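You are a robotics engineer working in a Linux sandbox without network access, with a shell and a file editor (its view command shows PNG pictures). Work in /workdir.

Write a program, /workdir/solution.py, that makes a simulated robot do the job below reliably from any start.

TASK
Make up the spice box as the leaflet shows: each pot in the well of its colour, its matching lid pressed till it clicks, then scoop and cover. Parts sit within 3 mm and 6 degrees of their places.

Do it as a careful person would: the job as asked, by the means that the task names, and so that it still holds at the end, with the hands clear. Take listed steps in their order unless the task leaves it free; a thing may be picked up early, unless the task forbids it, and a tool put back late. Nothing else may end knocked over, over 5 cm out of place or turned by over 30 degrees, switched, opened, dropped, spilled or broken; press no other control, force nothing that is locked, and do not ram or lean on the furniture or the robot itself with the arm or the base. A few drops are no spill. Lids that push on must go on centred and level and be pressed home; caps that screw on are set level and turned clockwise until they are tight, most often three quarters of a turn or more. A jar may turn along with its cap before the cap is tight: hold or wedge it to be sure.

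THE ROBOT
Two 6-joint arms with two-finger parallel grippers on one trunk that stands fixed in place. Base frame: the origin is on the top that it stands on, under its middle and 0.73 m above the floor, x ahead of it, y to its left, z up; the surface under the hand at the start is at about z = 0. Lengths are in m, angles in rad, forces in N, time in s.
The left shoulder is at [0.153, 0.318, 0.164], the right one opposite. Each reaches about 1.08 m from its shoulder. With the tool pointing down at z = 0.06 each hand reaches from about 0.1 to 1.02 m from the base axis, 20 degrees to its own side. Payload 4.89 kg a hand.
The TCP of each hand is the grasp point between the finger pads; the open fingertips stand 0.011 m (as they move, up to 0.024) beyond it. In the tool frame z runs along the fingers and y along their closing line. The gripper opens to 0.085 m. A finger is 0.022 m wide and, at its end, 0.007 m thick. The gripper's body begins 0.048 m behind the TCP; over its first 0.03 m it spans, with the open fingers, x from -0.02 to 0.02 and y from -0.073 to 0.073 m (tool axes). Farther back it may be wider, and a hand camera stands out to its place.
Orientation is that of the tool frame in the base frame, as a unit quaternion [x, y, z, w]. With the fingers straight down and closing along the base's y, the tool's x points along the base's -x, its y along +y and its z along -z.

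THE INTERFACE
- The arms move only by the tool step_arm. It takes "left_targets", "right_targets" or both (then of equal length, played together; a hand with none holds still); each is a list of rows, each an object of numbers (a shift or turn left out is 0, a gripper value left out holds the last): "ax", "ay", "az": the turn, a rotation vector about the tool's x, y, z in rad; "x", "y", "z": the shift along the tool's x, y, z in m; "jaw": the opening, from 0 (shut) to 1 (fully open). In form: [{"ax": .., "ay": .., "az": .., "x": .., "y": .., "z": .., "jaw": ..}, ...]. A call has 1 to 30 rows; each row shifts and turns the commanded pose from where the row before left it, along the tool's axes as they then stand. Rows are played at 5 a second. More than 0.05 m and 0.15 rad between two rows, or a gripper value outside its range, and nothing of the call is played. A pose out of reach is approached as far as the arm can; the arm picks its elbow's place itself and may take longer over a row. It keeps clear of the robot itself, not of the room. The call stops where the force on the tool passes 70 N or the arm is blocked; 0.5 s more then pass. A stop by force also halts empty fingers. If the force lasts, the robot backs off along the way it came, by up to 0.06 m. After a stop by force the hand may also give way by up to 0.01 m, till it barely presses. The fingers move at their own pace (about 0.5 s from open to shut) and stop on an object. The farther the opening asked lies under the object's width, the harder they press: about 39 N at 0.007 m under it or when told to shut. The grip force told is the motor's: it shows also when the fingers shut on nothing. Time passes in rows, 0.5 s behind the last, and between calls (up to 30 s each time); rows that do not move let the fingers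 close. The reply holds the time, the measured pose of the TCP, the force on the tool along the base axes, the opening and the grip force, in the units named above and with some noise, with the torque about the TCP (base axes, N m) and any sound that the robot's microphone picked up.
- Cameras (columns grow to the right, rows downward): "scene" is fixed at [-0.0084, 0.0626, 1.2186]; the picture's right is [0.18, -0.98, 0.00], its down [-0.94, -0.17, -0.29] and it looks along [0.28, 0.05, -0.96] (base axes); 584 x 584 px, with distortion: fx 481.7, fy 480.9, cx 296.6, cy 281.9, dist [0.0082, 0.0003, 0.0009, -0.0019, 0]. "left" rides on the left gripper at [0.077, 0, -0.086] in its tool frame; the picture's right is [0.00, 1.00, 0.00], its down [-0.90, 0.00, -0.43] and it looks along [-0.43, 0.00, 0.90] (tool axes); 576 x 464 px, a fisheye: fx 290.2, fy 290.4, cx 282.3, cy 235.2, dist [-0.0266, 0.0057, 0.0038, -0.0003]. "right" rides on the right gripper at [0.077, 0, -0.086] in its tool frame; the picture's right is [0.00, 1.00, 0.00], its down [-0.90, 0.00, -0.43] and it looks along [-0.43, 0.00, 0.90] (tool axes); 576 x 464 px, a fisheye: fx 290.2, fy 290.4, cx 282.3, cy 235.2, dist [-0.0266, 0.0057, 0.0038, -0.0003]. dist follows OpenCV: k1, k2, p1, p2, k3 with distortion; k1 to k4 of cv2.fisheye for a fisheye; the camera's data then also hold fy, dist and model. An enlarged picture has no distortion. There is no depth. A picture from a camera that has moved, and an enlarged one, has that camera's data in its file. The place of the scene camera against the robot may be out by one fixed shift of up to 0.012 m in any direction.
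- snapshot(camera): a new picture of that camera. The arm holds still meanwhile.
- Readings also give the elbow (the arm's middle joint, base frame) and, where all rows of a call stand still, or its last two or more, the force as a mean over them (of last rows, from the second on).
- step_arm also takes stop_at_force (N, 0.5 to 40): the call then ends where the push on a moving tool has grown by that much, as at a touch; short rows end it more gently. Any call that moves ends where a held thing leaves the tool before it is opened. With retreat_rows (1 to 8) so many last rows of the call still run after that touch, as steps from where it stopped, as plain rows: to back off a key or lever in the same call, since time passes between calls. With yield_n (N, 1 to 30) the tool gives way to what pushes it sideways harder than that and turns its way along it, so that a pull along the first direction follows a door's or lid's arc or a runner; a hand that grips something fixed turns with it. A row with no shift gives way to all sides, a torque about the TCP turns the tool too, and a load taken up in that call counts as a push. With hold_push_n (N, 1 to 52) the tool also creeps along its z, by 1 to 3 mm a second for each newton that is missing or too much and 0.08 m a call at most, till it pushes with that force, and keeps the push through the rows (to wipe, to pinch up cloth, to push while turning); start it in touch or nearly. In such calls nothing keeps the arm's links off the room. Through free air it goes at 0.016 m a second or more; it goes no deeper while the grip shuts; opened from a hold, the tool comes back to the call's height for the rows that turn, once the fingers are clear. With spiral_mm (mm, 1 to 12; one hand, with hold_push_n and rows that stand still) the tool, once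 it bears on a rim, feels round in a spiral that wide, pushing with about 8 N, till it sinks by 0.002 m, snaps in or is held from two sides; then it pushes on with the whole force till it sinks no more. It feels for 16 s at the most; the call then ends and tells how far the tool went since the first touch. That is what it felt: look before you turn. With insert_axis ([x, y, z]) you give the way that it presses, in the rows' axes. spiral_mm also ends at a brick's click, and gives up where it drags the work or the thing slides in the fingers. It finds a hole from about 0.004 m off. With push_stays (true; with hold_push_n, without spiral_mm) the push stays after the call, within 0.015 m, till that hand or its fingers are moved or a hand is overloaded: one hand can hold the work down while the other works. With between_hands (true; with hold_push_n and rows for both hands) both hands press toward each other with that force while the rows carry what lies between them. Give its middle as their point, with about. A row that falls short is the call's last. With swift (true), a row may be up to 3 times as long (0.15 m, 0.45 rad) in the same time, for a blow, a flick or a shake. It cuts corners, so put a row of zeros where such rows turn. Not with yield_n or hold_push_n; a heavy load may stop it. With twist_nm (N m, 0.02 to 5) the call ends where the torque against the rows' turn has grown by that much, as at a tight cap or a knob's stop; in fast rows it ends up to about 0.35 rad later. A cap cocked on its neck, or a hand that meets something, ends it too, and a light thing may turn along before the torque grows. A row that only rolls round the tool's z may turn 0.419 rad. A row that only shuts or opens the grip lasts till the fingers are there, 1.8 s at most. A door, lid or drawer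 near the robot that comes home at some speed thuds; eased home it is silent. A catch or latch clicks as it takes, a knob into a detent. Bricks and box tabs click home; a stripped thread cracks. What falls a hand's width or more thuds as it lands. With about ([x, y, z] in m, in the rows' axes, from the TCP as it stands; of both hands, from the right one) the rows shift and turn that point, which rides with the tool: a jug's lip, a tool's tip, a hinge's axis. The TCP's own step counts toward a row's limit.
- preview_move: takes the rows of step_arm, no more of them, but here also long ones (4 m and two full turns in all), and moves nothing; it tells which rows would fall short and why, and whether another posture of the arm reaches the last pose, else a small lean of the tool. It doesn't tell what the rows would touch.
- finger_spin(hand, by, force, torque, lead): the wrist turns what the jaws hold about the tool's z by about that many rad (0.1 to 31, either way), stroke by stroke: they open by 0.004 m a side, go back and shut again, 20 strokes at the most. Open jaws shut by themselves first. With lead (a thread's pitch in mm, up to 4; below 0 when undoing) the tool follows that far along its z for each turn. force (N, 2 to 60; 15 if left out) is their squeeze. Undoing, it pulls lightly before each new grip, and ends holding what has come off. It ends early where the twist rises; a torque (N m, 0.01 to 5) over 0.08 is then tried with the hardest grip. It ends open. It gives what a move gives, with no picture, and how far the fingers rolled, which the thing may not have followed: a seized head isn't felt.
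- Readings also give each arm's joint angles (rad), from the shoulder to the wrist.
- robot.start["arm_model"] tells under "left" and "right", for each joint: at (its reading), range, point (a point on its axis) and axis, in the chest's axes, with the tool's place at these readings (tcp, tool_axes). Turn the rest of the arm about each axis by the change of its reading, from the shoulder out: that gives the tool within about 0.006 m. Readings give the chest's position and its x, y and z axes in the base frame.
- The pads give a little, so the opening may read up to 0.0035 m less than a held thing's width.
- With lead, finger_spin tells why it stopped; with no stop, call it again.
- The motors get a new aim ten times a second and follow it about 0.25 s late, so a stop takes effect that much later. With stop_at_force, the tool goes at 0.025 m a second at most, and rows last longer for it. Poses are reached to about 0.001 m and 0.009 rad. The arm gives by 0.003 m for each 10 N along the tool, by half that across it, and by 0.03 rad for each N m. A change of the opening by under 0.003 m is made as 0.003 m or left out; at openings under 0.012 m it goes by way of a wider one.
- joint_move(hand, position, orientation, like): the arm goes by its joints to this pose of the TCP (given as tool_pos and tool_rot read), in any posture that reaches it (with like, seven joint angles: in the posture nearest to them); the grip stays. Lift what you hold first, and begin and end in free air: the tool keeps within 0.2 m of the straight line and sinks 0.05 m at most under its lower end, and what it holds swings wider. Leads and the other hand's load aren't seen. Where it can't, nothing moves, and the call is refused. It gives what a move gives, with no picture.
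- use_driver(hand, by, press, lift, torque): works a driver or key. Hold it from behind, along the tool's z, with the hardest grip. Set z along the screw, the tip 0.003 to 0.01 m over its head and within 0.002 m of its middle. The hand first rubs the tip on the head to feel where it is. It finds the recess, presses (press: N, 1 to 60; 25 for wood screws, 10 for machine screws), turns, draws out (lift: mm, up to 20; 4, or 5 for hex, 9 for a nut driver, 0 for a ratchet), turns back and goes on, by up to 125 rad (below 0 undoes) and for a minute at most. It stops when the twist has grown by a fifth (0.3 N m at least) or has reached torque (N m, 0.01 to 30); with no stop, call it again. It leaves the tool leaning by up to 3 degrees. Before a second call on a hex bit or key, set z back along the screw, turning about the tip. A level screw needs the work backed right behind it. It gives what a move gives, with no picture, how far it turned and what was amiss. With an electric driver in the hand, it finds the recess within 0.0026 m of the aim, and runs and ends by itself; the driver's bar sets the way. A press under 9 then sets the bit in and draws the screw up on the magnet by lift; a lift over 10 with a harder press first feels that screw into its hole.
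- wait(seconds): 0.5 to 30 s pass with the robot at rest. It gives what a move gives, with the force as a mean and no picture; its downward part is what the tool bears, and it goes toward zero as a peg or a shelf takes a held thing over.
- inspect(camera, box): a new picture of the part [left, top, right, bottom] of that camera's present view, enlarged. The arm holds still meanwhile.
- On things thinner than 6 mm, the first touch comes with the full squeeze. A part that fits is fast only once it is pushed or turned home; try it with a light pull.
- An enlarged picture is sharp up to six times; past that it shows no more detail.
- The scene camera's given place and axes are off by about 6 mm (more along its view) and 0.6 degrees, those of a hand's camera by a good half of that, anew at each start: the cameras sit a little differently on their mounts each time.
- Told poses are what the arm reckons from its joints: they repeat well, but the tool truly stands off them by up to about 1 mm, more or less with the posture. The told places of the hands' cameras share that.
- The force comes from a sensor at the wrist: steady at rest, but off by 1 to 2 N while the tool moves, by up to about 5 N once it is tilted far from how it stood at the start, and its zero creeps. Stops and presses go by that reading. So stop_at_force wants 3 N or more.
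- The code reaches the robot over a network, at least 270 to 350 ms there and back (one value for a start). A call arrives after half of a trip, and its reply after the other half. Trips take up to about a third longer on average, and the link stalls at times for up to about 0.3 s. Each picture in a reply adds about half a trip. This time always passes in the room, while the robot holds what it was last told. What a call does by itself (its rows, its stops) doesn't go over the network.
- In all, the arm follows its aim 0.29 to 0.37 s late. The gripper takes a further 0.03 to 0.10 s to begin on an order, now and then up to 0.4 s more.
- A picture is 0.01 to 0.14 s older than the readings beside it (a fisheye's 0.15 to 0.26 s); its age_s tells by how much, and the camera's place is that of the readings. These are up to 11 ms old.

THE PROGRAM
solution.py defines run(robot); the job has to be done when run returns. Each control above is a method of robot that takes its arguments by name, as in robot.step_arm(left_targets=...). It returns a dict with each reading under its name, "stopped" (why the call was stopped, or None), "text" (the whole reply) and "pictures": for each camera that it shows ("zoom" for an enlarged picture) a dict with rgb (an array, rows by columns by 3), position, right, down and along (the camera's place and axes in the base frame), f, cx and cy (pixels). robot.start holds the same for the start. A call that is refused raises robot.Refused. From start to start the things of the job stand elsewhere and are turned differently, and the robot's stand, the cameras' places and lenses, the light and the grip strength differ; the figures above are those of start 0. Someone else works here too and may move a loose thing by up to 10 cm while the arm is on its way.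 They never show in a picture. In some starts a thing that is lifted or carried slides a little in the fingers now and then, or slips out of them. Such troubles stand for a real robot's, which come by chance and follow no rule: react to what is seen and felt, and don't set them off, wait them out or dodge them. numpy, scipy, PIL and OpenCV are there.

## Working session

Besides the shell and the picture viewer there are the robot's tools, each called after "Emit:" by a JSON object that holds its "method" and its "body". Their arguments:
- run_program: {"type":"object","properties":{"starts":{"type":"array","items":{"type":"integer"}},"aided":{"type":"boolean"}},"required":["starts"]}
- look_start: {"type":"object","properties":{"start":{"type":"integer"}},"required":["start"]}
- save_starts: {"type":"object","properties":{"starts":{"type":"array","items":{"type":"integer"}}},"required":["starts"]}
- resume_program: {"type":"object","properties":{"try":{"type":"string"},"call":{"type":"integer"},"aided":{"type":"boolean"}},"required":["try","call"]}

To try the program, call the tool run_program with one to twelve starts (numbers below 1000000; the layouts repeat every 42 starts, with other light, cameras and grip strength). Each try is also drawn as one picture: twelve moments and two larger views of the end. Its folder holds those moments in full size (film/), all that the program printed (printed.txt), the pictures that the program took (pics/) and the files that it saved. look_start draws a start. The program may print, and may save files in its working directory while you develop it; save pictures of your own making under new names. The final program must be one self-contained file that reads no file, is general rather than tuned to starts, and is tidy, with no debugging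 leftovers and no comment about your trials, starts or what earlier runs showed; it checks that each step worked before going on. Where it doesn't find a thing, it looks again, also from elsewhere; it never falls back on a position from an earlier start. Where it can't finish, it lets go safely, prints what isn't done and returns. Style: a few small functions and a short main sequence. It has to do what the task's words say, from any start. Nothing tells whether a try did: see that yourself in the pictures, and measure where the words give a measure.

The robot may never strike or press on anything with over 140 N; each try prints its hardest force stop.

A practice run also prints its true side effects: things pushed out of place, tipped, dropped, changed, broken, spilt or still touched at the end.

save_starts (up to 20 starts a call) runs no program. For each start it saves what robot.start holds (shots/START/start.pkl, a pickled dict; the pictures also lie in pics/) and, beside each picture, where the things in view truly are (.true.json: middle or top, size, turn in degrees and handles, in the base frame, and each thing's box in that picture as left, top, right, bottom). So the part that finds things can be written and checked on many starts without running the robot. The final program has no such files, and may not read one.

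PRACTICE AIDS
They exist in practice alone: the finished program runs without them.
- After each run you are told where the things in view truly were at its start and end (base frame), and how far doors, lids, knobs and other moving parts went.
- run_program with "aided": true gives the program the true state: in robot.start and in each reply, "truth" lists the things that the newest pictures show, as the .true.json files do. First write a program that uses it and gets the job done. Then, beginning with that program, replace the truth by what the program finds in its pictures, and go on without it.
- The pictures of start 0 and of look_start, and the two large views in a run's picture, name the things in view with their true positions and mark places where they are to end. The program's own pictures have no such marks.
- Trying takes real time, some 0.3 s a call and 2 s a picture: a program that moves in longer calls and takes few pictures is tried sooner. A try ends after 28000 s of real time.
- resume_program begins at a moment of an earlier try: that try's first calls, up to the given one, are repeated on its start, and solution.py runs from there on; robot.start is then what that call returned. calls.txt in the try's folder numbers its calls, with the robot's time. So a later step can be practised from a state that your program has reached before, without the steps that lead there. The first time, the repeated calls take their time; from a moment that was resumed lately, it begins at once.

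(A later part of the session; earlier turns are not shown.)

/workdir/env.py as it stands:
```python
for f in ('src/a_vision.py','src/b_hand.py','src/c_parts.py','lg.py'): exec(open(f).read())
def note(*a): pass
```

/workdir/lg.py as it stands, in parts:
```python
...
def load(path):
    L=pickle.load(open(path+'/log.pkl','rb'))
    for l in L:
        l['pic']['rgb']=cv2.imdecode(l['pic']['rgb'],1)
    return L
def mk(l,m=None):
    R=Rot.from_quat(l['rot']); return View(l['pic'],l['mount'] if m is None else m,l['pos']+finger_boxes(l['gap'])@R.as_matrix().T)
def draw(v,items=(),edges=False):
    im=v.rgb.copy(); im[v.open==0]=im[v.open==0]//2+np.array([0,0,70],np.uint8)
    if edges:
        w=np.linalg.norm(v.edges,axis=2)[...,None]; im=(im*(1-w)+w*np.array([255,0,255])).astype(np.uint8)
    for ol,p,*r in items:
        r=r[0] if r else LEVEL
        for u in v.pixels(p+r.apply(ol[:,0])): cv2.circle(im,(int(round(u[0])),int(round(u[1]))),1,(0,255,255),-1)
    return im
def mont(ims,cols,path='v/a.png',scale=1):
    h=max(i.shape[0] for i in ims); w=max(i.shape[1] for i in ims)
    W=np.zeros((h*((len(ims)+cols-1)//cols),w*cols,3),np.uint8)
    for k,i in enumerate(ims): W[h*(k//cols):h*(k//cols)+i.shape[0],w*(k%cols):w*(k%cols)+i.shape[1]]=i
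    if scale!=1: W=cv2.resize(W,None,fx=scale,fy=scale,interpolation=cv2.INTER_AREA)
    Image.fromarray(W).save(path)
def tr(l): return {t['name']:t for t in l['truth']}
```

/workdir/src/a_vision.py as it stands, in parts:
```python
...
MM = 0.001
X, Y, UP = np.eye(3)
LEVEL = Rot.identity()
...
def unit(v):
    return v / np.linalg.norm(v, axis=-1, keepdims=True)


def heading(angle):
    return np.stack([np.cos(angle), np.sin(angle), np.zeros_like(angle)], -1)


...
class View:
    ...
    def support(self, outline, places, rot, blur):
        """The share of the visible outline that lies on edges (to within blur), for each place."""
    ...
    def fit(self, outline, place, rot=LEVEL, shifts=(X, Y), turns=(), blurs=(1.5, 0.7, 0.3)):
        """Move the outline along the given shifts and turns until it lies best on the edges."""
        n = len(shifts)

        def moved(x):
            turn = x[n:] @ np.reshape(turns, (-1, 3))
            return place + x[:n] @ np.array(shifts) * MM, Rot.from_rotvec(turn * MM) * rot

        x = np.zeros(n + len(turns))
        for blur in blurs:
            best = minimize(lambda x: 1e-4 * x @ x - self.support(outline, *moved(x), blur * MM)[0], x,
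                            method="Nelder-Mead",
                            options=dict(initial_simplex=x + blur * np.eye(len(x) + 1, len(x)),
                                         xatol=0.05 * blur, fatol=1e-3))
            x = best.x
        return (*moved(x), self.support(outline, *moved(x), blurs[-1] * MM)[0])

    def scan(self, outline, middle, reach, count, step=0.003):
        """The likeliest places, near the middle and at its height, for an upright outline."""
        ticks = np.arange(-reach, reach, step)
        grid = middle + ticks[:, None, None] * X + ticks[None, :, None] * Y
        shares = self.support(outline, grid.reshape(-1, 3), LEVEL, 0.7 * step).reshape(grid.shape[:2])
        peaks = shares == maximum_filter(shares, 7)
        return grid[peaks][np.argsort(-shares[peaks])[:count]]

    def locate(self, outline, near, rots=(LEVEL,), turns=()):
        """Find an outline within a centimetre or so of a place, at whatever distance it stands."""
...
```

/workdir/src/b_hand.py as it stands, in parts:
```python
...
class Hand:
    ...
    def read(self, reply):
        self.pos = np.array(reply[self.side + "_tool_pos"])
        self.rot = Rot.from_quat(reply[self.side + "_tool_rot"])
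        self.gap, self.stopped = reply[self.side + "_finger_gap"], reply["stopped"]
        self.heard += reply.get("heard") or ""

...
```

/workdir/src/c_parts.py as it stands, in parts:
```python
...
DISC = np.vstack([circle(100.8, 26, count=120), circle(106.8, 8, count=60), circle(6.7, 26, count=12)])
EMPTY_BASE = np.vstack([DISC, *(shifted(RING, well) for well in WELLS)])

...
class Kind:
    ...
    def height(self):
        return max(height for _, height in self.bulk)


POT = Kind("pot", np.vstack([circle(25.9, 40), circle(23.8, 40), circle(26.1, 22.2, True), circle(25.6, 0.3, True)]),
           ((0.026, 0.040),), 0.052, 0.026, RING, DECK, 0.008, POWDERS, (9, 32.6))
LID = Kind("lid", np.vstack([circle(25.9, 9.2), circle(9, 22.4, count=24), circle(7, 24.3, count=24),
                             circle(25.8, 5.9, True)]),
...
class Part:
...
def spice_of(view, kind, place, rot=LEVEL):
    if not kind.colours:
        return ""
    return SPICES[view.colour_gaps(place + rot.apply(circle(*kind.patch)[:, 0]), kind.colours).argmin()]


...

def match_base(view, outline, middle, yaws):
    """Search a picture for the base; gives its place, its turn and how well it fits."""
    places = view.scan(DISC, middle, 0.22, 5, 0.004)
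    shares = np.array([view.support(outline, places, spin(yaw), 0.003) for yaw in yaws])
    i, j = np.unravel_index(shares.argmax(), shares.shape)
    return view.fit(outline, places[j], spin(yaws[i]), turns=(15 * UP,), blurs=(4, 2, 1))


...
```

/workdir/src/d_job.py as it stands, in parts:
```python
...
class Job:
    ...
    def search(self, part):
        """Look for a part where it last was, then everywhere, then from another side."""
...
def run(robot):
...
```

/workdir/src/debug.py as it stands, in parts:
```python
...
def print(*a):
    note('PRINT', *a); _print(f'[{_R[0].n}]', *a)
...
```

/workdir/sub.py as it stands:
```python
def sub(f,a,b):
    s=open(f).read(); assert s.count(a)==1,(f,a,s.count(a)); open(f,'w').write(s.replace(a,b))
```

Emit:
{"method": "run_program", "body": {"starts": [0,1,2,3,4,5,6], "aided": true}}

```text
start 0: the program ran to its end; ended at 376 s after 202 calls; force stops 0; side effects: none; picture: runs/022_start0/film.png
truly, at the start (base frame, m): spice box base middle [0.35, -0.052, 0.013], turned -87.0 degrees; chilli pot middle [0.391, 0.235, 0.024], turned -86.0 degrees; turmeric pot middle [0.301, 0.317, 0.024], turned -86.0 degrees; mint pot middle [0.397, 0.149, 0.024], turned -86.0 degrees; salt pot middle [0.312, 0.143, 0.024], turned -86.0 degrees; cumin pot middle [0.306, 0.23, 0.024], turned -86.0 degrees; pepper pot middle [0.385, 0.322, 0.024], turned -86.0 degrees; spice scoop middle [0.466, 0.24, 0.034], turned -86.0 degrees; spice box cover middle [0.366, -0.334, 0.05], turned -92.0 degrees; chilli lid middle [0.22, 0.224, 0.016], turned -86.0 degrees; turmeric lid middle [0.201, -0.415, 0.016], turned -92.0 degrees; mint lid middle [0.207, -0.241, 0.016], turned -92.0 degrees; salt lid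 middle [0.215, 0.311, 0.016], turned -86.0 degrees; cumin lid middle [0.226, 0.137, 0.016], turned -86.0 degrees; pepper lid middle [0.204, -0.328, 0.016], turned -92.0 degrees; spice box leaflet middle [0.634, -0.05, 0.133], turned -90.0 degrees
truly, at the end (base frame, m): spice box base middle [0.35, -0.052, 0.013], turned -87.0 degrees; chilli pot middle [0.384, -0.026, 0.046], turned -108.0 degrees; turmeric pot middle [0.278, 0.297, 0.024], turned -85.0 degrees; mint pot middle [0.418, 0.056, 0.031], turned -94.0 degrees; salt pot middle [0.343, 0.014, 0.037], turned -84.0 degrees; cumin pot middle [0.282, 0.054, 0.032], turned 66.0 degrees; pepper pot middle [0.323, -0.053, 0.046], turned -127.0 degrees; spice scoop middle [0.466, 0.24, 0.034], turned -86.0 degrees; spice box cover middle [0.366, -0.334, 0.05], turned -92.0 degrees; chilli lid middle [0.22, 0.224, 0.016], turned -86.0 degrees; turmeric lid middle [0.201, -0.415, 0.016], turned -92.0 degrees; mint lid middle [0.207, -0.241, 0.016], turned -92.0 degrees; salt lid middle [0.215, 0.311, 0.016], turned -86.0 degrees; cumin lid middle [0.226, 0.137, 0.016], turned -86.0 degrees; pepper lid middle [0.204, -0.328, 0.016], turned -92.0 degrees; spice cover tray middle [0.325, -0.332, 0.006], turned -92.0 degrees
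[100] mint pot [0.422 0.013] [([0.418, 0.056, 0.031], 44)]
[130] chilli pot [ 0.38  -0.053] [([0.382, -0.023, 0.046], 0)]
[154] pepper pot [ 0.32  -0.077] [([0.323, -0.053, 0.046], 0)]
[177] cumin pot [0.308 0.083] [([0.282, 0.054, 0.032], 142)]
[201] salt pot [ 0.368 -0.009] [([0.343, 0.014, 0.037], 28)]
calls 202 pictures 102 time 375.7

start 1: the program ran to its end; ended at 342 s after 194 calls; force stops 0; side effects: none; picture: runs/022_start1/film.png
truly, at the start (base frame, m): spice box base middle [0.364, -0.046, 0.013], turned -89.0 degrees; chilli pot middle [0.39, 0.223, 0.024], turned -89.0 degrees; turmeric pot middle [0.304, 0.309, 0.024], turned -89.0 degrees; mint pot middle [0.39, 0.136, 0.024], turned -89.0 degrees; salt pot middle [0.305, 0.135, 0.024], turned -89.0 degrees; cumin pot middle [0.305, 0.222, 0.024], turned -89.0 degrees; pepper pot middle [0.389, 0.31, 0.024], turned -89.0 degrees; spice scoop middle [0.465, 0.224, 0.034], turned -89.0 degrees; spice box cover middle [0.382, -0.338, 0.05], turned -88.0 degrees; chilli lid middle [0.219, 0.221, 0.016], turned -89.0 degrees; turmeric lid middle [0.223, -0.431, 0.016], turned -88.0 degrees; mint lid middle [0.217, -0.257, 0.016], turned -88.0 degrees; salt lid middle [0.218, 0.308, 0.016], turned -89.0 degrees; cumin lid middle [0.219, 0.134, 0.016], turned -89.0 degrees; pepper lid middle [0.22, -0.344, 0.016], turned -88.0 degrees; spice box leaflet middle [0.632, -0.041, 0.133], turned -89.0 degrees
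truly, at the end (base frame, m): spice box base middle [0.364, -0.046, 0.013], turned -89.0 degrees; chilli pot middle [0.389, -0.124, 0.046], turned -116.0 degrees; turmeric pot middle [0.276, 0.296, 0.024], turned -90.0 degrees; mint pot middle [0.421, -0.012, 0.028], turned -99.0 degrees; salt pot middle [0.361, 0.018, 0.036], turned -94.0 degrees; cumin pot middle [0.305, -0.016, 0.039], turned -140.0 degrees; pepper pot middle [0.361, 0.101, 0.029], turned -124.0 degrees; spice scoop middle [0.465, 0.224, 0.034], turned -89.0 degrees; spice box cover middle [0.382, -0.338, 0.05], turned -88.0 degrees; chilli lid middle [0.219, 0.221, 0.016], turned -89.0 degrees; turmeric lid middle [0.223, -0.431, 0.016], turned -88.0 degrees; mint lid middle [0.217, -0.257, 0.016], turned -88.0 degrees; salt lid middle [0.218, 0.308, 0.016], turned -89.0 degrees; cumin lid middle [0.22, 0.134, 0.016], turned -89.0 degrees; pepper lid middle [0.22, -0.344, 0.016], turned -88.0 degrees; spice cover tray middle [0.341, -0.34, 0.006], turned -88.0 degrees
[125] chilli pot [ 0.388 -0.135] [([0.389, -0.124, 0.046], 0)]
[148] pepper pot [0.356 0.042] [([0.361, 0.101, 0.029], 14)]
[170] cumin pot [0.324 0.003] [([0.323, 0.027, 0.046], 0)]
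[192] salt pot [0.376 0.01 ] [([0.361, 0.018, 0.036], 24)]
calls 194 pictures 96 time 341.5

start 2: the program ran to its end; ended at 383 s after 216 calls; force stops 0; side effects: none; picture: runs/022_start2/film.png
truly, at the start (base frame, m): spice box base middle [0.363, -0.073, 0.013], turned -91.0 degrees; chilli pot middle [0.395, 0.25, 0.024], turned -95.0 degrees; turmeric pot middle [0.319, 0.345, 0.024], turned -95.0 degrees; mint pot middle [0.387, 0.164, 0.024], turned -95.0 degrees; salt pot middle [0.302, 0.172, 0.024], turned -95.0 degrees; cumin pot middle [0.31, 0.259, 0.024], turned -95.0 degrees; pepper pot middle [0.403, 0.337, 0.024], turned -95.0 degrees; spice scoop middle [0.47, 0.243, 0.034], turned -95.0 degrees; spice box cover middle [0.38, -0.348, 0.05], turned -92.0 degrees; chilli lid middle [0.225, 0.267, 0.016], turned -95.0 degrees; turmeric lid middle [0.216, -0.43, 0.016], turned -92.0 degrees; mint lid middle [0.221, -0.256, 0.016], turned -92.0 degrees; salt lid middle [0.233, 0.353, 0.016], turned -95.0 degrees; cumin lid middle [0.216, 0.18, 0.016], turned -95.0 degrees; pepper lid middle [0.218, -0.343, 0.016], turned -92.0 degrees; spice box leaflet middle [0.625, -0.06, 0.133], turned -90.0 degrees
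truly, at the end (base frame, m): spice box base middle [0.363, -0.073, 0.013], turned -91.0 degrees; chilli pot middle [0.402, -0.069, 0.068], turned -73.0 degrees; turmeric pot middle [0.42, -0.107, 0.028], turned -112.0 degrees; mint pot middle [0.422, -0.041, 0.028], turned -109.0 degrees; salt pot middle [0.362, -0.008, 0.038], turned -94.0 degrees; cumin pot middle [0.326, -0.06, 0.046], turned -117.0 degrees; pepper pot middle [0.373, 0.154, 0.024], turned -110.0 degrees; spice scoop middle [0.47, 0.243, 0.034], turned -95.0 degrees; spice box cover middle [0.38, -0.348, 0.05], turned -92.0 degrees; chilli lid middle [0.225, 0.267, 0.016], turned -95.0 degrees; turmeric lid middle [0.216, -0.43, 0.016], turned -92.0 degrees; mint lid middle [0.221, -0.256, 0.016], turned -92.0 degrees; salt lid middle [0.233, 0.353, 0.016], turned -95.0 degrees; cumin lid middle [0.216, 0.18, 0.016], turned -95.0 degrees; pepper lid middle [0.218, -0.343, 0.016], turned -92.0 degrees; spice cover tray middle [0.339, -0.347, 0.006], turned -92.0 degrees
[144] chilli pot [ 0.404 -0.089] [([0.402, -0.069, 0.068], 0)]
[167] pepper pot [0.369 0.134] [([0.373, 0.154, 0.024], 0)]
[191] cumin pot [ 0.328 -0.071] [([0.326, -0.06, 0.046], 0)]
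[215] salt pot [ 0.383 -0.019] [([0.362, -0.008, 0.038], 39)]
calls 216 pictures 101 time 383.3

start 3: the program ran to its end; ended at 374 s after 219 calls; force stops 0; side effects: none; picture: runs/022_start3/film.png
truly, at the start (base frame, m): spice box base middle [0.366, -0.11, 0.013], turned -85.0 degrees; chilli pot middle [0.398, 0.166, 0.024], turned -93.0 degrees; turmeric pot middle [0.318, 0.258, 0.024], turned -93.0 degrees; mint pot middle [0.393, 0.079, 0.024], turned -93.0 degrees; salt pot middle [0.308, 0.084, 0.024], turned -93.0 degrees; cumin pot middle [0.313, 0.171, 0.024], turned -93.0 degrees; pepper pot middle [0.403, 0.253, 0.024], turned -93.0 degrees; spice scoop middle [0.473, 0.162, 0.034], turned -93.0 degrees; spice box cover middle [0.362, -0.425, 0.05], turned -101.0 degrees; chilli lid middle [0.227, 0.176, 0.016], turned -93.0 degrees; turmeric lid middle [0.187, -0.481, 0.016], turned -101.0 degrees; mint lid middle [0.219, -0.31, 0.016], turned -101.0 degrees; salt lid middle [0.232, 0.263, 0.016], turned -93.0 degrees; cumin lid middle [0.222, 0.09, 0.016], turned -93.0 degrees; pepper lid middle [0.203, -0.395, 0.016], turned -101.0 degrees; spice box leaflet middle [0.625, -0.11, 0.133], turned -90.0 degrees
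truly, at the end (base frame, m): spice box base middle [0.366, -0.11, 0.013], turned -85.0 degrees; chilli pot middle [0.421, -0.075, 0.037], turned -90.0 degrees; turmeric pot middle [0.395, 0.015, 0.029], turned -108.0 degrees; mint pot middle [0.488, -0.103, 0.031], turned -98.0 degrees; salt pot middle [0.358, -0.041, 0.038], turned -95.0 degrees; cumin pot middle [0.308, 0.168, 0.024], turned -96.0 degrees; pepper pot middle [0.381, 0.13, 0.03], turned 60.0 degrees; spice scoop middle [0.473, 0.162, 0.034], turned -93.0 degrees; spice box cover middle [0.362, -0.425, 0.05], turned -101.0 degrees; chilli lid middle [0.227, 0.176, 0.016], turned -93.0 degrees; turmeric lid middle [0.187, -0.481, 0.016], turned -101.0 degrees; mint lid middle [0.219, -0.31, 0.016], turned -101.0 degrees; salt lid middle [0.232, 0.263, 0.016], turned -93.0 degrees; cumin lid middle [0.222, 0.09, 0.016], turned -93.0 degrees; pepper lid middle [0.203, -0.395, 0.016], turned -101.0 degrees; spice cover tray middle [0.322, -0.418, 0.006], turned -101.0 degrees
[106] mint pot [ 0.443 -0.096] [([0.438, -0.084, 0.046], 0)]
[129] turmeric pot [0.398 0.003] [([0.393, 0.016, 0.029], 30)]
[152] chilli pot [ 0.394 -0.064] [([0.394, -0.045, 0.046], 0)]
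[175] pepper pot [0.361 0.005] [([0.381, 0.13, 0.03], 90)]
[186] stopped stopped in row 5 (left hand): the held thing left the tool; the commanded pose is now the measured one
[195] cumin pot [0.313 0.171] [([0.308, 0.168, 0.024], 0)]
[218] salt pot [ 0.38  -0.071] [([0.358, -0.041, 0.038], 40)]
calls 219 pictures 112 time 373.9

start 4: the program ran to its end; ended at 409 s after 222 calls; force stops 0; side effects: none; picture: runs/022_start4/film.png
truly, at the start (base frame, m): spice box base middle [0.343, -0.08, 0.013], turned -90.0 degrees; chilli pot middle [0.401, 0.233, 0.024], turned -93.0 degrees; turmeric pot middle [0.321, 0.324, 0.024], turned -93.0 degrees; mint pot middle [0.397, 0.146, 0.024], turned -93.0 degrees; salt pot middle [0.312, 0.15, 0.024], turned -93.0 degrees; cumin pot middle [0.316, 0.237, 0.024], turned -93.0 degrees; pepper pot middle [0.406, 0.319, 0.024], turned -93.0 degrees; spice scoop middle [0.476, 0.229, 0.034], turned -93.0 degrees; spice box cover middle [0.375, -0.369, 0.05], turned -93.0 degrees; chilli lid middle [0.23, 0.242, 0.016], turned -93.0 degrees; turmeric lid middle [0.209, -0.449, 0.016], turned -93.0 degrees; mint lid middle [0.217, -0.275, 0.016], turned -93.0 degrees; salt lid middle [0.235, 0.329, 0.016], turned -93.0 degrees; cumin lid middle [0.226, 0.155, 0.016], turned -93.0 degrees; pepper lid middle [0.213, -0.362, 0.016], turned -93.0 degrees; spice box leaflet middle [0.625, -0.06, 0.133], turned -90.0 degrees
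truly, at the end (base frame, m): spice box base middle [0.343, -0.08, 0.013], turned -90.0 degrees; chilli pot middle [0.365, -0.16, 0.046], turned -120.0 degrees; turmeric pot middle [0.373, 0.148, 0.024], turned -105.0 degrees; mint pot middle [0.425, -0.057, 0.046], turned -105.0 degrees; salt pot middle [0.341, 0.069, 0.02], turned -119.0 degrees; cumin pot middle [0.299, -0.02, 0.046], turned -116.0 degrees; pepper pot middle [0.329, -0.068, 0.046], turned -138.0 degrees; spice scoop middle [0.476, 0.229, 0.034], turned -93.0 degrees; spice box cover middle [0.375, -0.369, 0.05], turned -93.0 degrees; chilli lid middle [0.23, 0.242, 0.016], turned -93.0 degrees; turmeric lid middle [0.209, -0.449, 0.016], turned -93.0 degrees; mint lid middle [0.217, -0.275, 0.016], turned -93.0 degrees; salt lid middle [0.235, 0.329, 0.016], turned -93.0 degrees; cumin lid middle [0.226, 0.155, 0.016], turned -93.0 degrees; pepper lid middle [0.213, -0.362, 0.016], turned -93.0 degrees; spice cover tray middle [0.334, -0.367, 0.006], turned -93.0 degrees
[103] mint pot [ 0.427 -0.071] [([0.424, -0.056, 0.046], 0)]
[126] turmeric pot [0.367 0.125] [([0.373, 0.148, 0.024], 0)]
[150] chilli pot [ 0.364 -0.172] [([0.365, -0.16, 0.046], 0)]
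[174] pepper pot [ 0.323 -0.086] [([0.328, -0.065, 0.046], 0)]
[198] cumin pot [ 0.306 -0.053] [([0.299, -0.02, 0.046], 0)]
[221] salt pot [0.335 0.061] [([0.341, 0.069, 0.02], 0)]
calls 222 pictures 109 time 408.7

start 5: the program ran to its end; ended at 386 s after 215 calls; force stops 0; side effects: sb cumin on the floor; picture: runs/022_start5/film.png
truly, at the start (base frame, m): spice box base middle [0.34, -0.06, 0.013], turned -90.0 degrees; chilli pot middle [0.394, 0.211, 0.024], turned -89.0 degrees; turmeric pot middle [0.308, 0.296, 0.024], turned -89.0 degrees; mint pot middle [0.396, 0.124, 0.024], turned -89.0 degrees; salt pot middle [0.311, 0.122, 0.024], turned -89.0 degrees; cumin pot middle [0.309, 0.209, 0.024], turned -89.0 degrees; pepper pot middle [0.393, 0.298, 0.024], turned -89.0 degrees; spice scoop middle [0.469, 0.212, 0.034], turned -89.0 degrees; spice box cover middle [0.372, -0.334, 0.05], turned -93.0 degrees; chilli lid middle [0.223, 0.208, 0.016], turned -89.0 degrees; turmeric lid middle [0.206, -0.414, 0.016], turned -93.0 degrees; mint lid middle [0.214, -0.24, 0.016], turned -93.0 degrees; salt lid middle [0.222, 0.295, 0.016], turned -89.0 degrees; cumin lid middle [0.225, 0.121, 0.016], turned -89.0 degrees; pepper lid middle [0.21, -0.327, 0.016], turned -93.0 degrees; spice box leaflet middle [0.63, -0.079, 0.133], turned -89.0 degrees
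truly, at the end (base frame, m): spice box base middle [0.34, -0.06, 0.013], turned -90.0 degrees; chilli pot middle [0.392, 0.207, 0.024], turned -87.0 degrees; turmeric pot middle [0.407, 0.145, 0.024], turned -91.0 degrees; mint pot middle [0.421, -0.028, 0.046], turned -100.0 degrees; salt pot middle [0.356, -0.001, 0.046], turned -92.0 degrees; cumin pot middle [-1.584, 1.058, -0.71], turned 141.0 degrees; pepper pot middle [0.307, -0.09, 0.046], turned -131.0 degrees; spice scoop middle [0.469, 0.212, 0.034], turned -89.0 degrees; spice box cover middle [0.372, -0.334, 0.05], turned -93.0 degrees; chilli lid middle [0.223, 0.208, 0.016], turned -89.0 degrees; turmeric lid middle [0.206, -0.414, 0.016], turned -93.0 degrees; mint lid middle [0.214, -0.24, 0.016], turned -93.0 degrees; salt lid middle [0.222, 0.295, 0.016], turned -89.0 degrees; cumin lid middle [0.225, 0.121, 0.016], turned -89.0 degrees; pepper lid middle [0.21, -0.327, 0.016], turned -93.0 degrees; spice cover tray middle [0.331, -0.333, 0.006], turned -93.0 degrees
[102] mint pot [ 0.423 -0.05 ] [([0.421, -0.028, 0.046], 0)]
[125] turmeric pot [0.376 0.059] [([0.372, 0.093, 0.028], 12)]
[136] stopped stopped in row 5 (left hand): the held thing left the tool; the commanded pose is now the measured one
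[145] chilli pot [0.395 0.212] [([0.392, 0.207, 0.024], 0)]
[168] pepper pot [ 0.304 -0.109] [([0.307, -0.09, 0.046], 0)]
[183] heard thud
[191] cumin pot [0.306 0.06 ] [([-1.584, 1.058, -0.71], 180)]
[214] salt pot [ 0.362 -0.017] [([0.356, -0.001, 0.046], 0)]
calls 215 pictures 108 time 386.2

start 6: the program ran to its end; ended at 381 s after 207 calls; force stops 0; side effects: none; picture: runs/022_start6/film.png
truly, at the start (base frame, m): spice box base middle [0.364, -0.083, 0.013], turned -85.0 degrees; chilli pot middle [0.385, 0.227, 0.024], turned -94.0 degrees; turmeric pot middle [0.307, 0.319, 0.024], turned -94.0 degrees; mint pot middle [0.379, 0.14, 0.024], turned -94.0 degrees; salt pot middle [0.295, 0.146, 0.024], turned -94.0 degrees; cumin pot middle [0.301, 0.232, 0.024], turned -94.0 degrees; pepper pot middle [0.392, 0.313, 0.024], turned -94.0 degrees; spice scoop middle [0.46, 0.221, 0.034], turned -94.0 degrees; spice box cover middle [0.373, -0.361, 0.05], turned -89.0 degrees; chilli lid middle [0.215, 0.238, 0.016], turned -94.0 degrees; turmeric lid middle [0.212, -0.45, 0.016], turned -89.0 degrees; mint lid middle [0.21, -0.276, 0.016], turned -89.0 degrees; salt lid middle [0.221, 0.325, 0.016], turned -94.0 degrees; cumin lid middle [0.209, 0.152, 0.016], turned -94.0 degrees; pepper lid middle [0.211, -0.363, 0.016], turned -89.0 degrees; spice box leaflet middle [0.63, -0.052, 0.133], turned -90.0 degrees
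truly, at the end (base frame, m): spice box base middle [0.364, -0.083, 0.013], turned -85.0 degrees; chilli pot middle [0.392, -0.128, 0.046], turned -115.0 degrees; turmeric pot middle [0.375, 0.063, 0.026], turned 127.0 degrees; mint pot middle [0.418, -0.044, 0.028], turned -105.0 degrees; salt pot middle [0.295, 0.146, 0.024], turned -94.0 degrees; cumin pot middle [0.307, 0.132, 0.064], turned -102.0 degrees; pepper pot middle [0.368, 0.14, 0.024], turned -117.0 degrees; spice scoop middle [0.46, 0.221, 0.034], turned -94.0 degrees; spice box cover middle [0.373, -0.361, 0.05], turned -89.0 degrees; chilli lid middle [0.215, 0.238, 0.016], turned -94.0 degrees; turmeric lid middle [0.212, -0.45, 0.016], turned -89.0 degrees; mint lid middle [0.21, -0.276, 0.016], turned -89.0 degrees; salt lid middle [0.221, 0.325, 0.016], turned -94.0 degrees; cumin lid middle [0.209, 0.152, 0.016], turned -94.0 degrees; pepper lid middle [0.211, -0.363, 0.016], turned -89.0 degrees; spice cover tray middle [0.332, -0.362, 0.006], turned -89.0 degrees
[126] turmeric pot [ 0.419 -0.045] [([0.375, 0.063, 0.026], 165)]
[150] chilli pot [ 0.392 -0.149] [([0.392, -0.128, 0.046], 0)]
[173] pepper pot [0.363 0.103] [([0.368, 0.14, 0.024], 0)]
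[195] cumin pot [0.31  0.095] [([0.308, 0.134, 0.064], 0)]
calls 207 pictures 100 time 380.8
```

```bash
cd /workdir && cp -r src src_v1 && python - <<'E'
from sub import sub
sub('src/a_vision.py','''        n = len(shifts)

        def moved(x):
            turn = x[n:] @ np.reshape(turns, (-1, 3))
            return place + x[:n] @ np.array(shifts) * MM, Rot.from_rotvec(turn * MM) * rot
''','''        n, pivot = len(shifts), rot.apply(outline[:, 0].mean(0))

        def moved(x):
            turn = Rot.from_rotvec(x[n:] @ np.reshape(turns, (-1, 3)) * MM)
            return place + x[:n] @ np.array(shifts) * MM + pivot - turn.apply(pivot), turn * rot
''')
sub('src/a_vision.py','''    def scan(self, outline, middle, reach, count, step=0.003):
        """The likeliest places, near the middle and at its height, for an upright outline."""''','''    def scan(self, outline, middle, reach, count, step=0.003, rot=LEVEL):
        """The likeliest places for an outline, near the middle and at its height."""''')
sub('src/a_vision.py','grid.reshape(-1, 3), LEVEL, 0.7 * step)','grid.reshape(-1, 3), rot, 0.7 * step)')
sub('src/c_parts.py','''def match_base(''','''def tipped_poses(patches, part):
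    """Places and orientations in which these pictures suggest that a fallen part lies."""
    kind, seeds = part.kind, []
    for (view, middle, reach), rot in product(patches, TIPS):
        start = middle + UP * 0.04 - rot.apply(UP * kind.height / 2)
        seeds += [(view.support(kind.outline, place, rot, 0.002)[0], view, place, rot)
                  for place in view.scan(kind.outline[::2], start, reach, 4, 0.004, rot)
                  if spice_of(view, kind, place, rot) == part.spice]
    fits = [view.fit(kind.outline, place, rot, (X, Y, 4 * unit(view.origin - place)), kind.turns, (2, 1, 0.5))
            for _, view, place, rot in sorted(seeds, key=lambda seed: -seed[0])[:30]]
    return [fit[:2] for fit in sorted(fits, key=lambda fit: -fit[2])[:5]]


def match_base(''')
sub('src/c_parts.py','''        return max(height for _, height in self.bulk)
''','''        return max(height for _, height in self.bulk)

    @property
    def turns(self):
        return X / self.radius, Y / self.radius
''')
sub('src/c_parts.py','''EMPTY_BASE = np''','''TIPS = [Rot.from_rotvec(heading(way) * tip) for tip in np.radians(np.arange(0, 91, 15))
        for way in np.linspace(0, 2 * np.pi, int(1 + 20 * np.sin(tip)), endpoint=False)]
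EMPTY_BASE = np''')
E
cat > t24.py <<'E'
exec(open('env.py').read())
from multiprocessing import Pool
import re
def one(run):
    L=load(run); out=[]; N=open(run+'/notes.txt').read().split('\n')
    for line in N:
        m=re.search(r'p(\d+) .*PRINT (\w+) pot \[.*\], (\d+)\)',line)
        if not m or (int(m[3])==0 and run[-1] not in '26'): continue
        e=int(m[1]); part=Part(POT,m[2])
        G=[l for l in L[max(e-5,0):e+1] if l['name']=='run']
        if len(G)<6: continue
        for g in (G[:3],G[3:]):
            t=tr(g[2]).get(str(part)); v=mk(g[1]); t0=time.process_time()
            P=tipped_poses([(v,g[1]['place'],0.14)],part); dt=time.process_time()-t0
            c=mk(g[2]); R=[]
            for p,r in P:
                if np.linalg.norm(p+r.apply(UP*.02)-t['centre'])>0.03: R.append((0,p,r)); continue
                p,r,s=c.locate(POT.outline,p,(r,),POT.turns); R.append((s,p,r))
            if not R: print(run,part,t['tilt'],'none'); continue
            s,p,r=max(R,key=lambda x:x[0])
            print(run[5:],part,t['tilt'],'-> %.0f'%np.degrees(np.arccos(r.apply(UP)[2])),((p+r.apply(UP*.02)-t['centre'])*1e3).round(),spice_of(c,POT,p,r),['%.2f'%x[0] for x in R],'%.0fs'%dt,flush=True)
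            if t['tilt']: out.append(draw(c,[(POT.outline,p,r)]))
    return out
if __name__=='__main__':
    ims=sum(Pool(2).map(one,sorted(glob.glob('runs/022_*'))),[]); mont(ims,6,scale=0.42)
E
time python t24.py; python - <<'E'
import json,glob
print([t for t in json.load(open(sorted(glob.glob('/workdir/shots/*/pics/*scene.true.json'))[0])) if 'leaflet' in str(t) or 'tray' in str(t)])
E
```

```text
022_start0 mint pot 44 -> 43 [-0. -1. -0.] mint ['0.81', '0.82', '0.00', '0.00', '0.00'] 9s
022_start1 pepper pot 14 -> 13 [ 1.  0. -0.] pepper ['0.85', '0.89', '0.65', '0.56', '0.53'] 9s
022_start0 mint pot 44 -> 44 [-0. -1.  0.] mint ['0.88', '0.88', '0.00', '0.00', '0.00'] 9s
022_start1 pepper pot 14 -> 13 [ 0.  0. -0.] pepper ['0.92', '0.91', '0.90', '0.89', '0.61'] 9s
022_start0 cumin pot 142 -> 82 [156. -27. -16.] pepper ['0.00', '0.00', '0.00', '0.00', '0.00'] 9s
022_start1 salt pot 24 -> 24 [1. 0. 0.] salt ['0.94', '0.94', '0.96', '0.96', '0.96'] 11s
022_start0 cumin pot 142 -> 82 [14. 11.  8.] salt ['0.00', '0.71', '0.00', '0.00', '0.00'] 10s
022_start1 salt pot 24 -> 24 [0. 0. 0.] salt ['0.94', '0.66', '0.68', '0.63', '0.68'] 10s
022_start0 salt pot 28 -> 28 [ 0. -0. -0.] salt ['0.86', '0.84', '0.85', '0.85', '0.85'] 11s
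022_start2 chilli pot 0 -> 6 [ 3. -0. -1.] chilli ['0.83', '0.83', '0.81', '0.79', '0.83'] 10s
022_start0 salt pot 28 -> 28 [ 0.  0. -1.] salt ['0.93', '0.93', '0.92', '0.92', '0.91'] 11s
022_start2 chilli pot 0 -> 10 [ 3.  2. -2.] chilli ['0.64', '0.68', '0.70', '0.71', '0.67'] 10s
022_start3 turmeric pot 30 -> 30 [-0. -0. -0.] turmeric ['0.81', '0.82', '0.80', '0.82', '0.82'] 8s
022_start2 pepper pot 0 -> 5 [ 2. -0. -2.] pepper ['0.85', '0.85', '0.85', '0.85', '0.95'] 9s
022_start3 turmeric pot 30 -> 18 [-1. -2.  1.] turmeric ['0.65', '0.65', '0.64', '0.63', '0.63'] 9s
022_start2 pepper pot 0 -> 0 [-0. -1.  0.] pepper ['0.83', '0.82', '0.82', '0.81', '1.02'] 11s
022_start3 pepper pot 90 -> 81 [ -20. -258.   14.] pepper ['0.00', '0.00', '0.00', '0.00', '0.00'] 10s
022_start2 cumin pot 0 -> 6 [ 2.  1. -0.] cumin ['0.86', '0.87', '0.87', '0.88', '0.87'] 11s
022_start3 pepper pot 90 -> 81 [  2.  14. -25.] pepper ['0.35', '0.00', '0.00', '0.00', '0.00'] 11s
022_start2 cumin pot 0 -> 6 [ 1.  1. -2.] cumin ['0.80', '0.84', '0.80', '0.77', '0.77'] 10s
022_start3 salt pot 40 -> 40 [1. 1. 1.] salt ['0.85', '0.67', '0.85', '0.67', '0.51'] 10s
022_start2 salt pot 39 -> 38 [ 0. -0.  2.] salt ['0.86', '0.86', '0.85', '0.84', '0.74'] 10s
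022_start3 salt pot 40 -> 36 [ 0.  4. -8.] salt ['0.00', '0.00', '0.53', '0.59', '0.59'] 8s
022_start2 salt pot 39 -> 38 [ 0. -1.  1.] salt ['0.85', '0.85', '0.84', '0.88', '0.86'] 9s
022_start5 turmeric pot 12 -> 11 [1. 2. 0.] turmeric ['0.90', '0.66', '0.63', '0.63', '0.63'] 10s
022_start6 turmeric pot 165 -> 20 [  48. -170.   22.] pepper ['0.00', '0.00', '0.00', '0.00', '0.00'] 9s
022_start5 turmeric pot 12 -> 11 [1. 2. 0.] turmeric ['0.88', '0.87', '0.87', '0.86', '0.59'] 10s
022_start6 turmeric pot 165 -> 14 [  48. -172.   29.] pepper ['0.00', '0.00', '0.00', '0.00', '0.00'] 9s
022_start5 cumin pot 180 -> 10 [ 1863. -1076.   755.] pepper ['0.00', '0.00', '0.00', '0.00', '0.00'] 9s
022_start6 chilli pot 0 -> 16 [ 6.  2. -1.] chilli ['0.85', '0.87', '0.87', '0.88', '0.87'] 9s
022_start5 cumin pot 180 -> 81 [ 1882. -1009.   744.] pepper ['0.00', '0.00', '0.00', '0.00', '0.00'] 9s
022_start6 chilli pot 0 -> 18 [ 4.  5. -2.] chilli ['0.67', '0.76', '0.67', '0.71', '0.74'] 10s
022_start6 pepper pot 0 -> 0 [-0. -0.  1.] pepper ['0.70', '0.72', '0.66', '0.70', '1.01'] 9s
022_start6 pepper pot 0 -> 0 [-1.  0. -0.] pepper ['0.97', '0.00', '0.81', '0.70', '0.00'] 10s
022_start6 cumin pot 0 -> 0 [-0.  0. -0.] cumin ['0.81', '0.92', '0.77', '0.79', '0.79'] 9s
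022_start6 cumin pot 0 -> 12 [1. 0. 6.] cumin ['0.64', '0.66', '0.61', '0.65', '0.84'] 11s
[]
real	3m45.967s
user	6m31.716s
sys	0m4.569s
```

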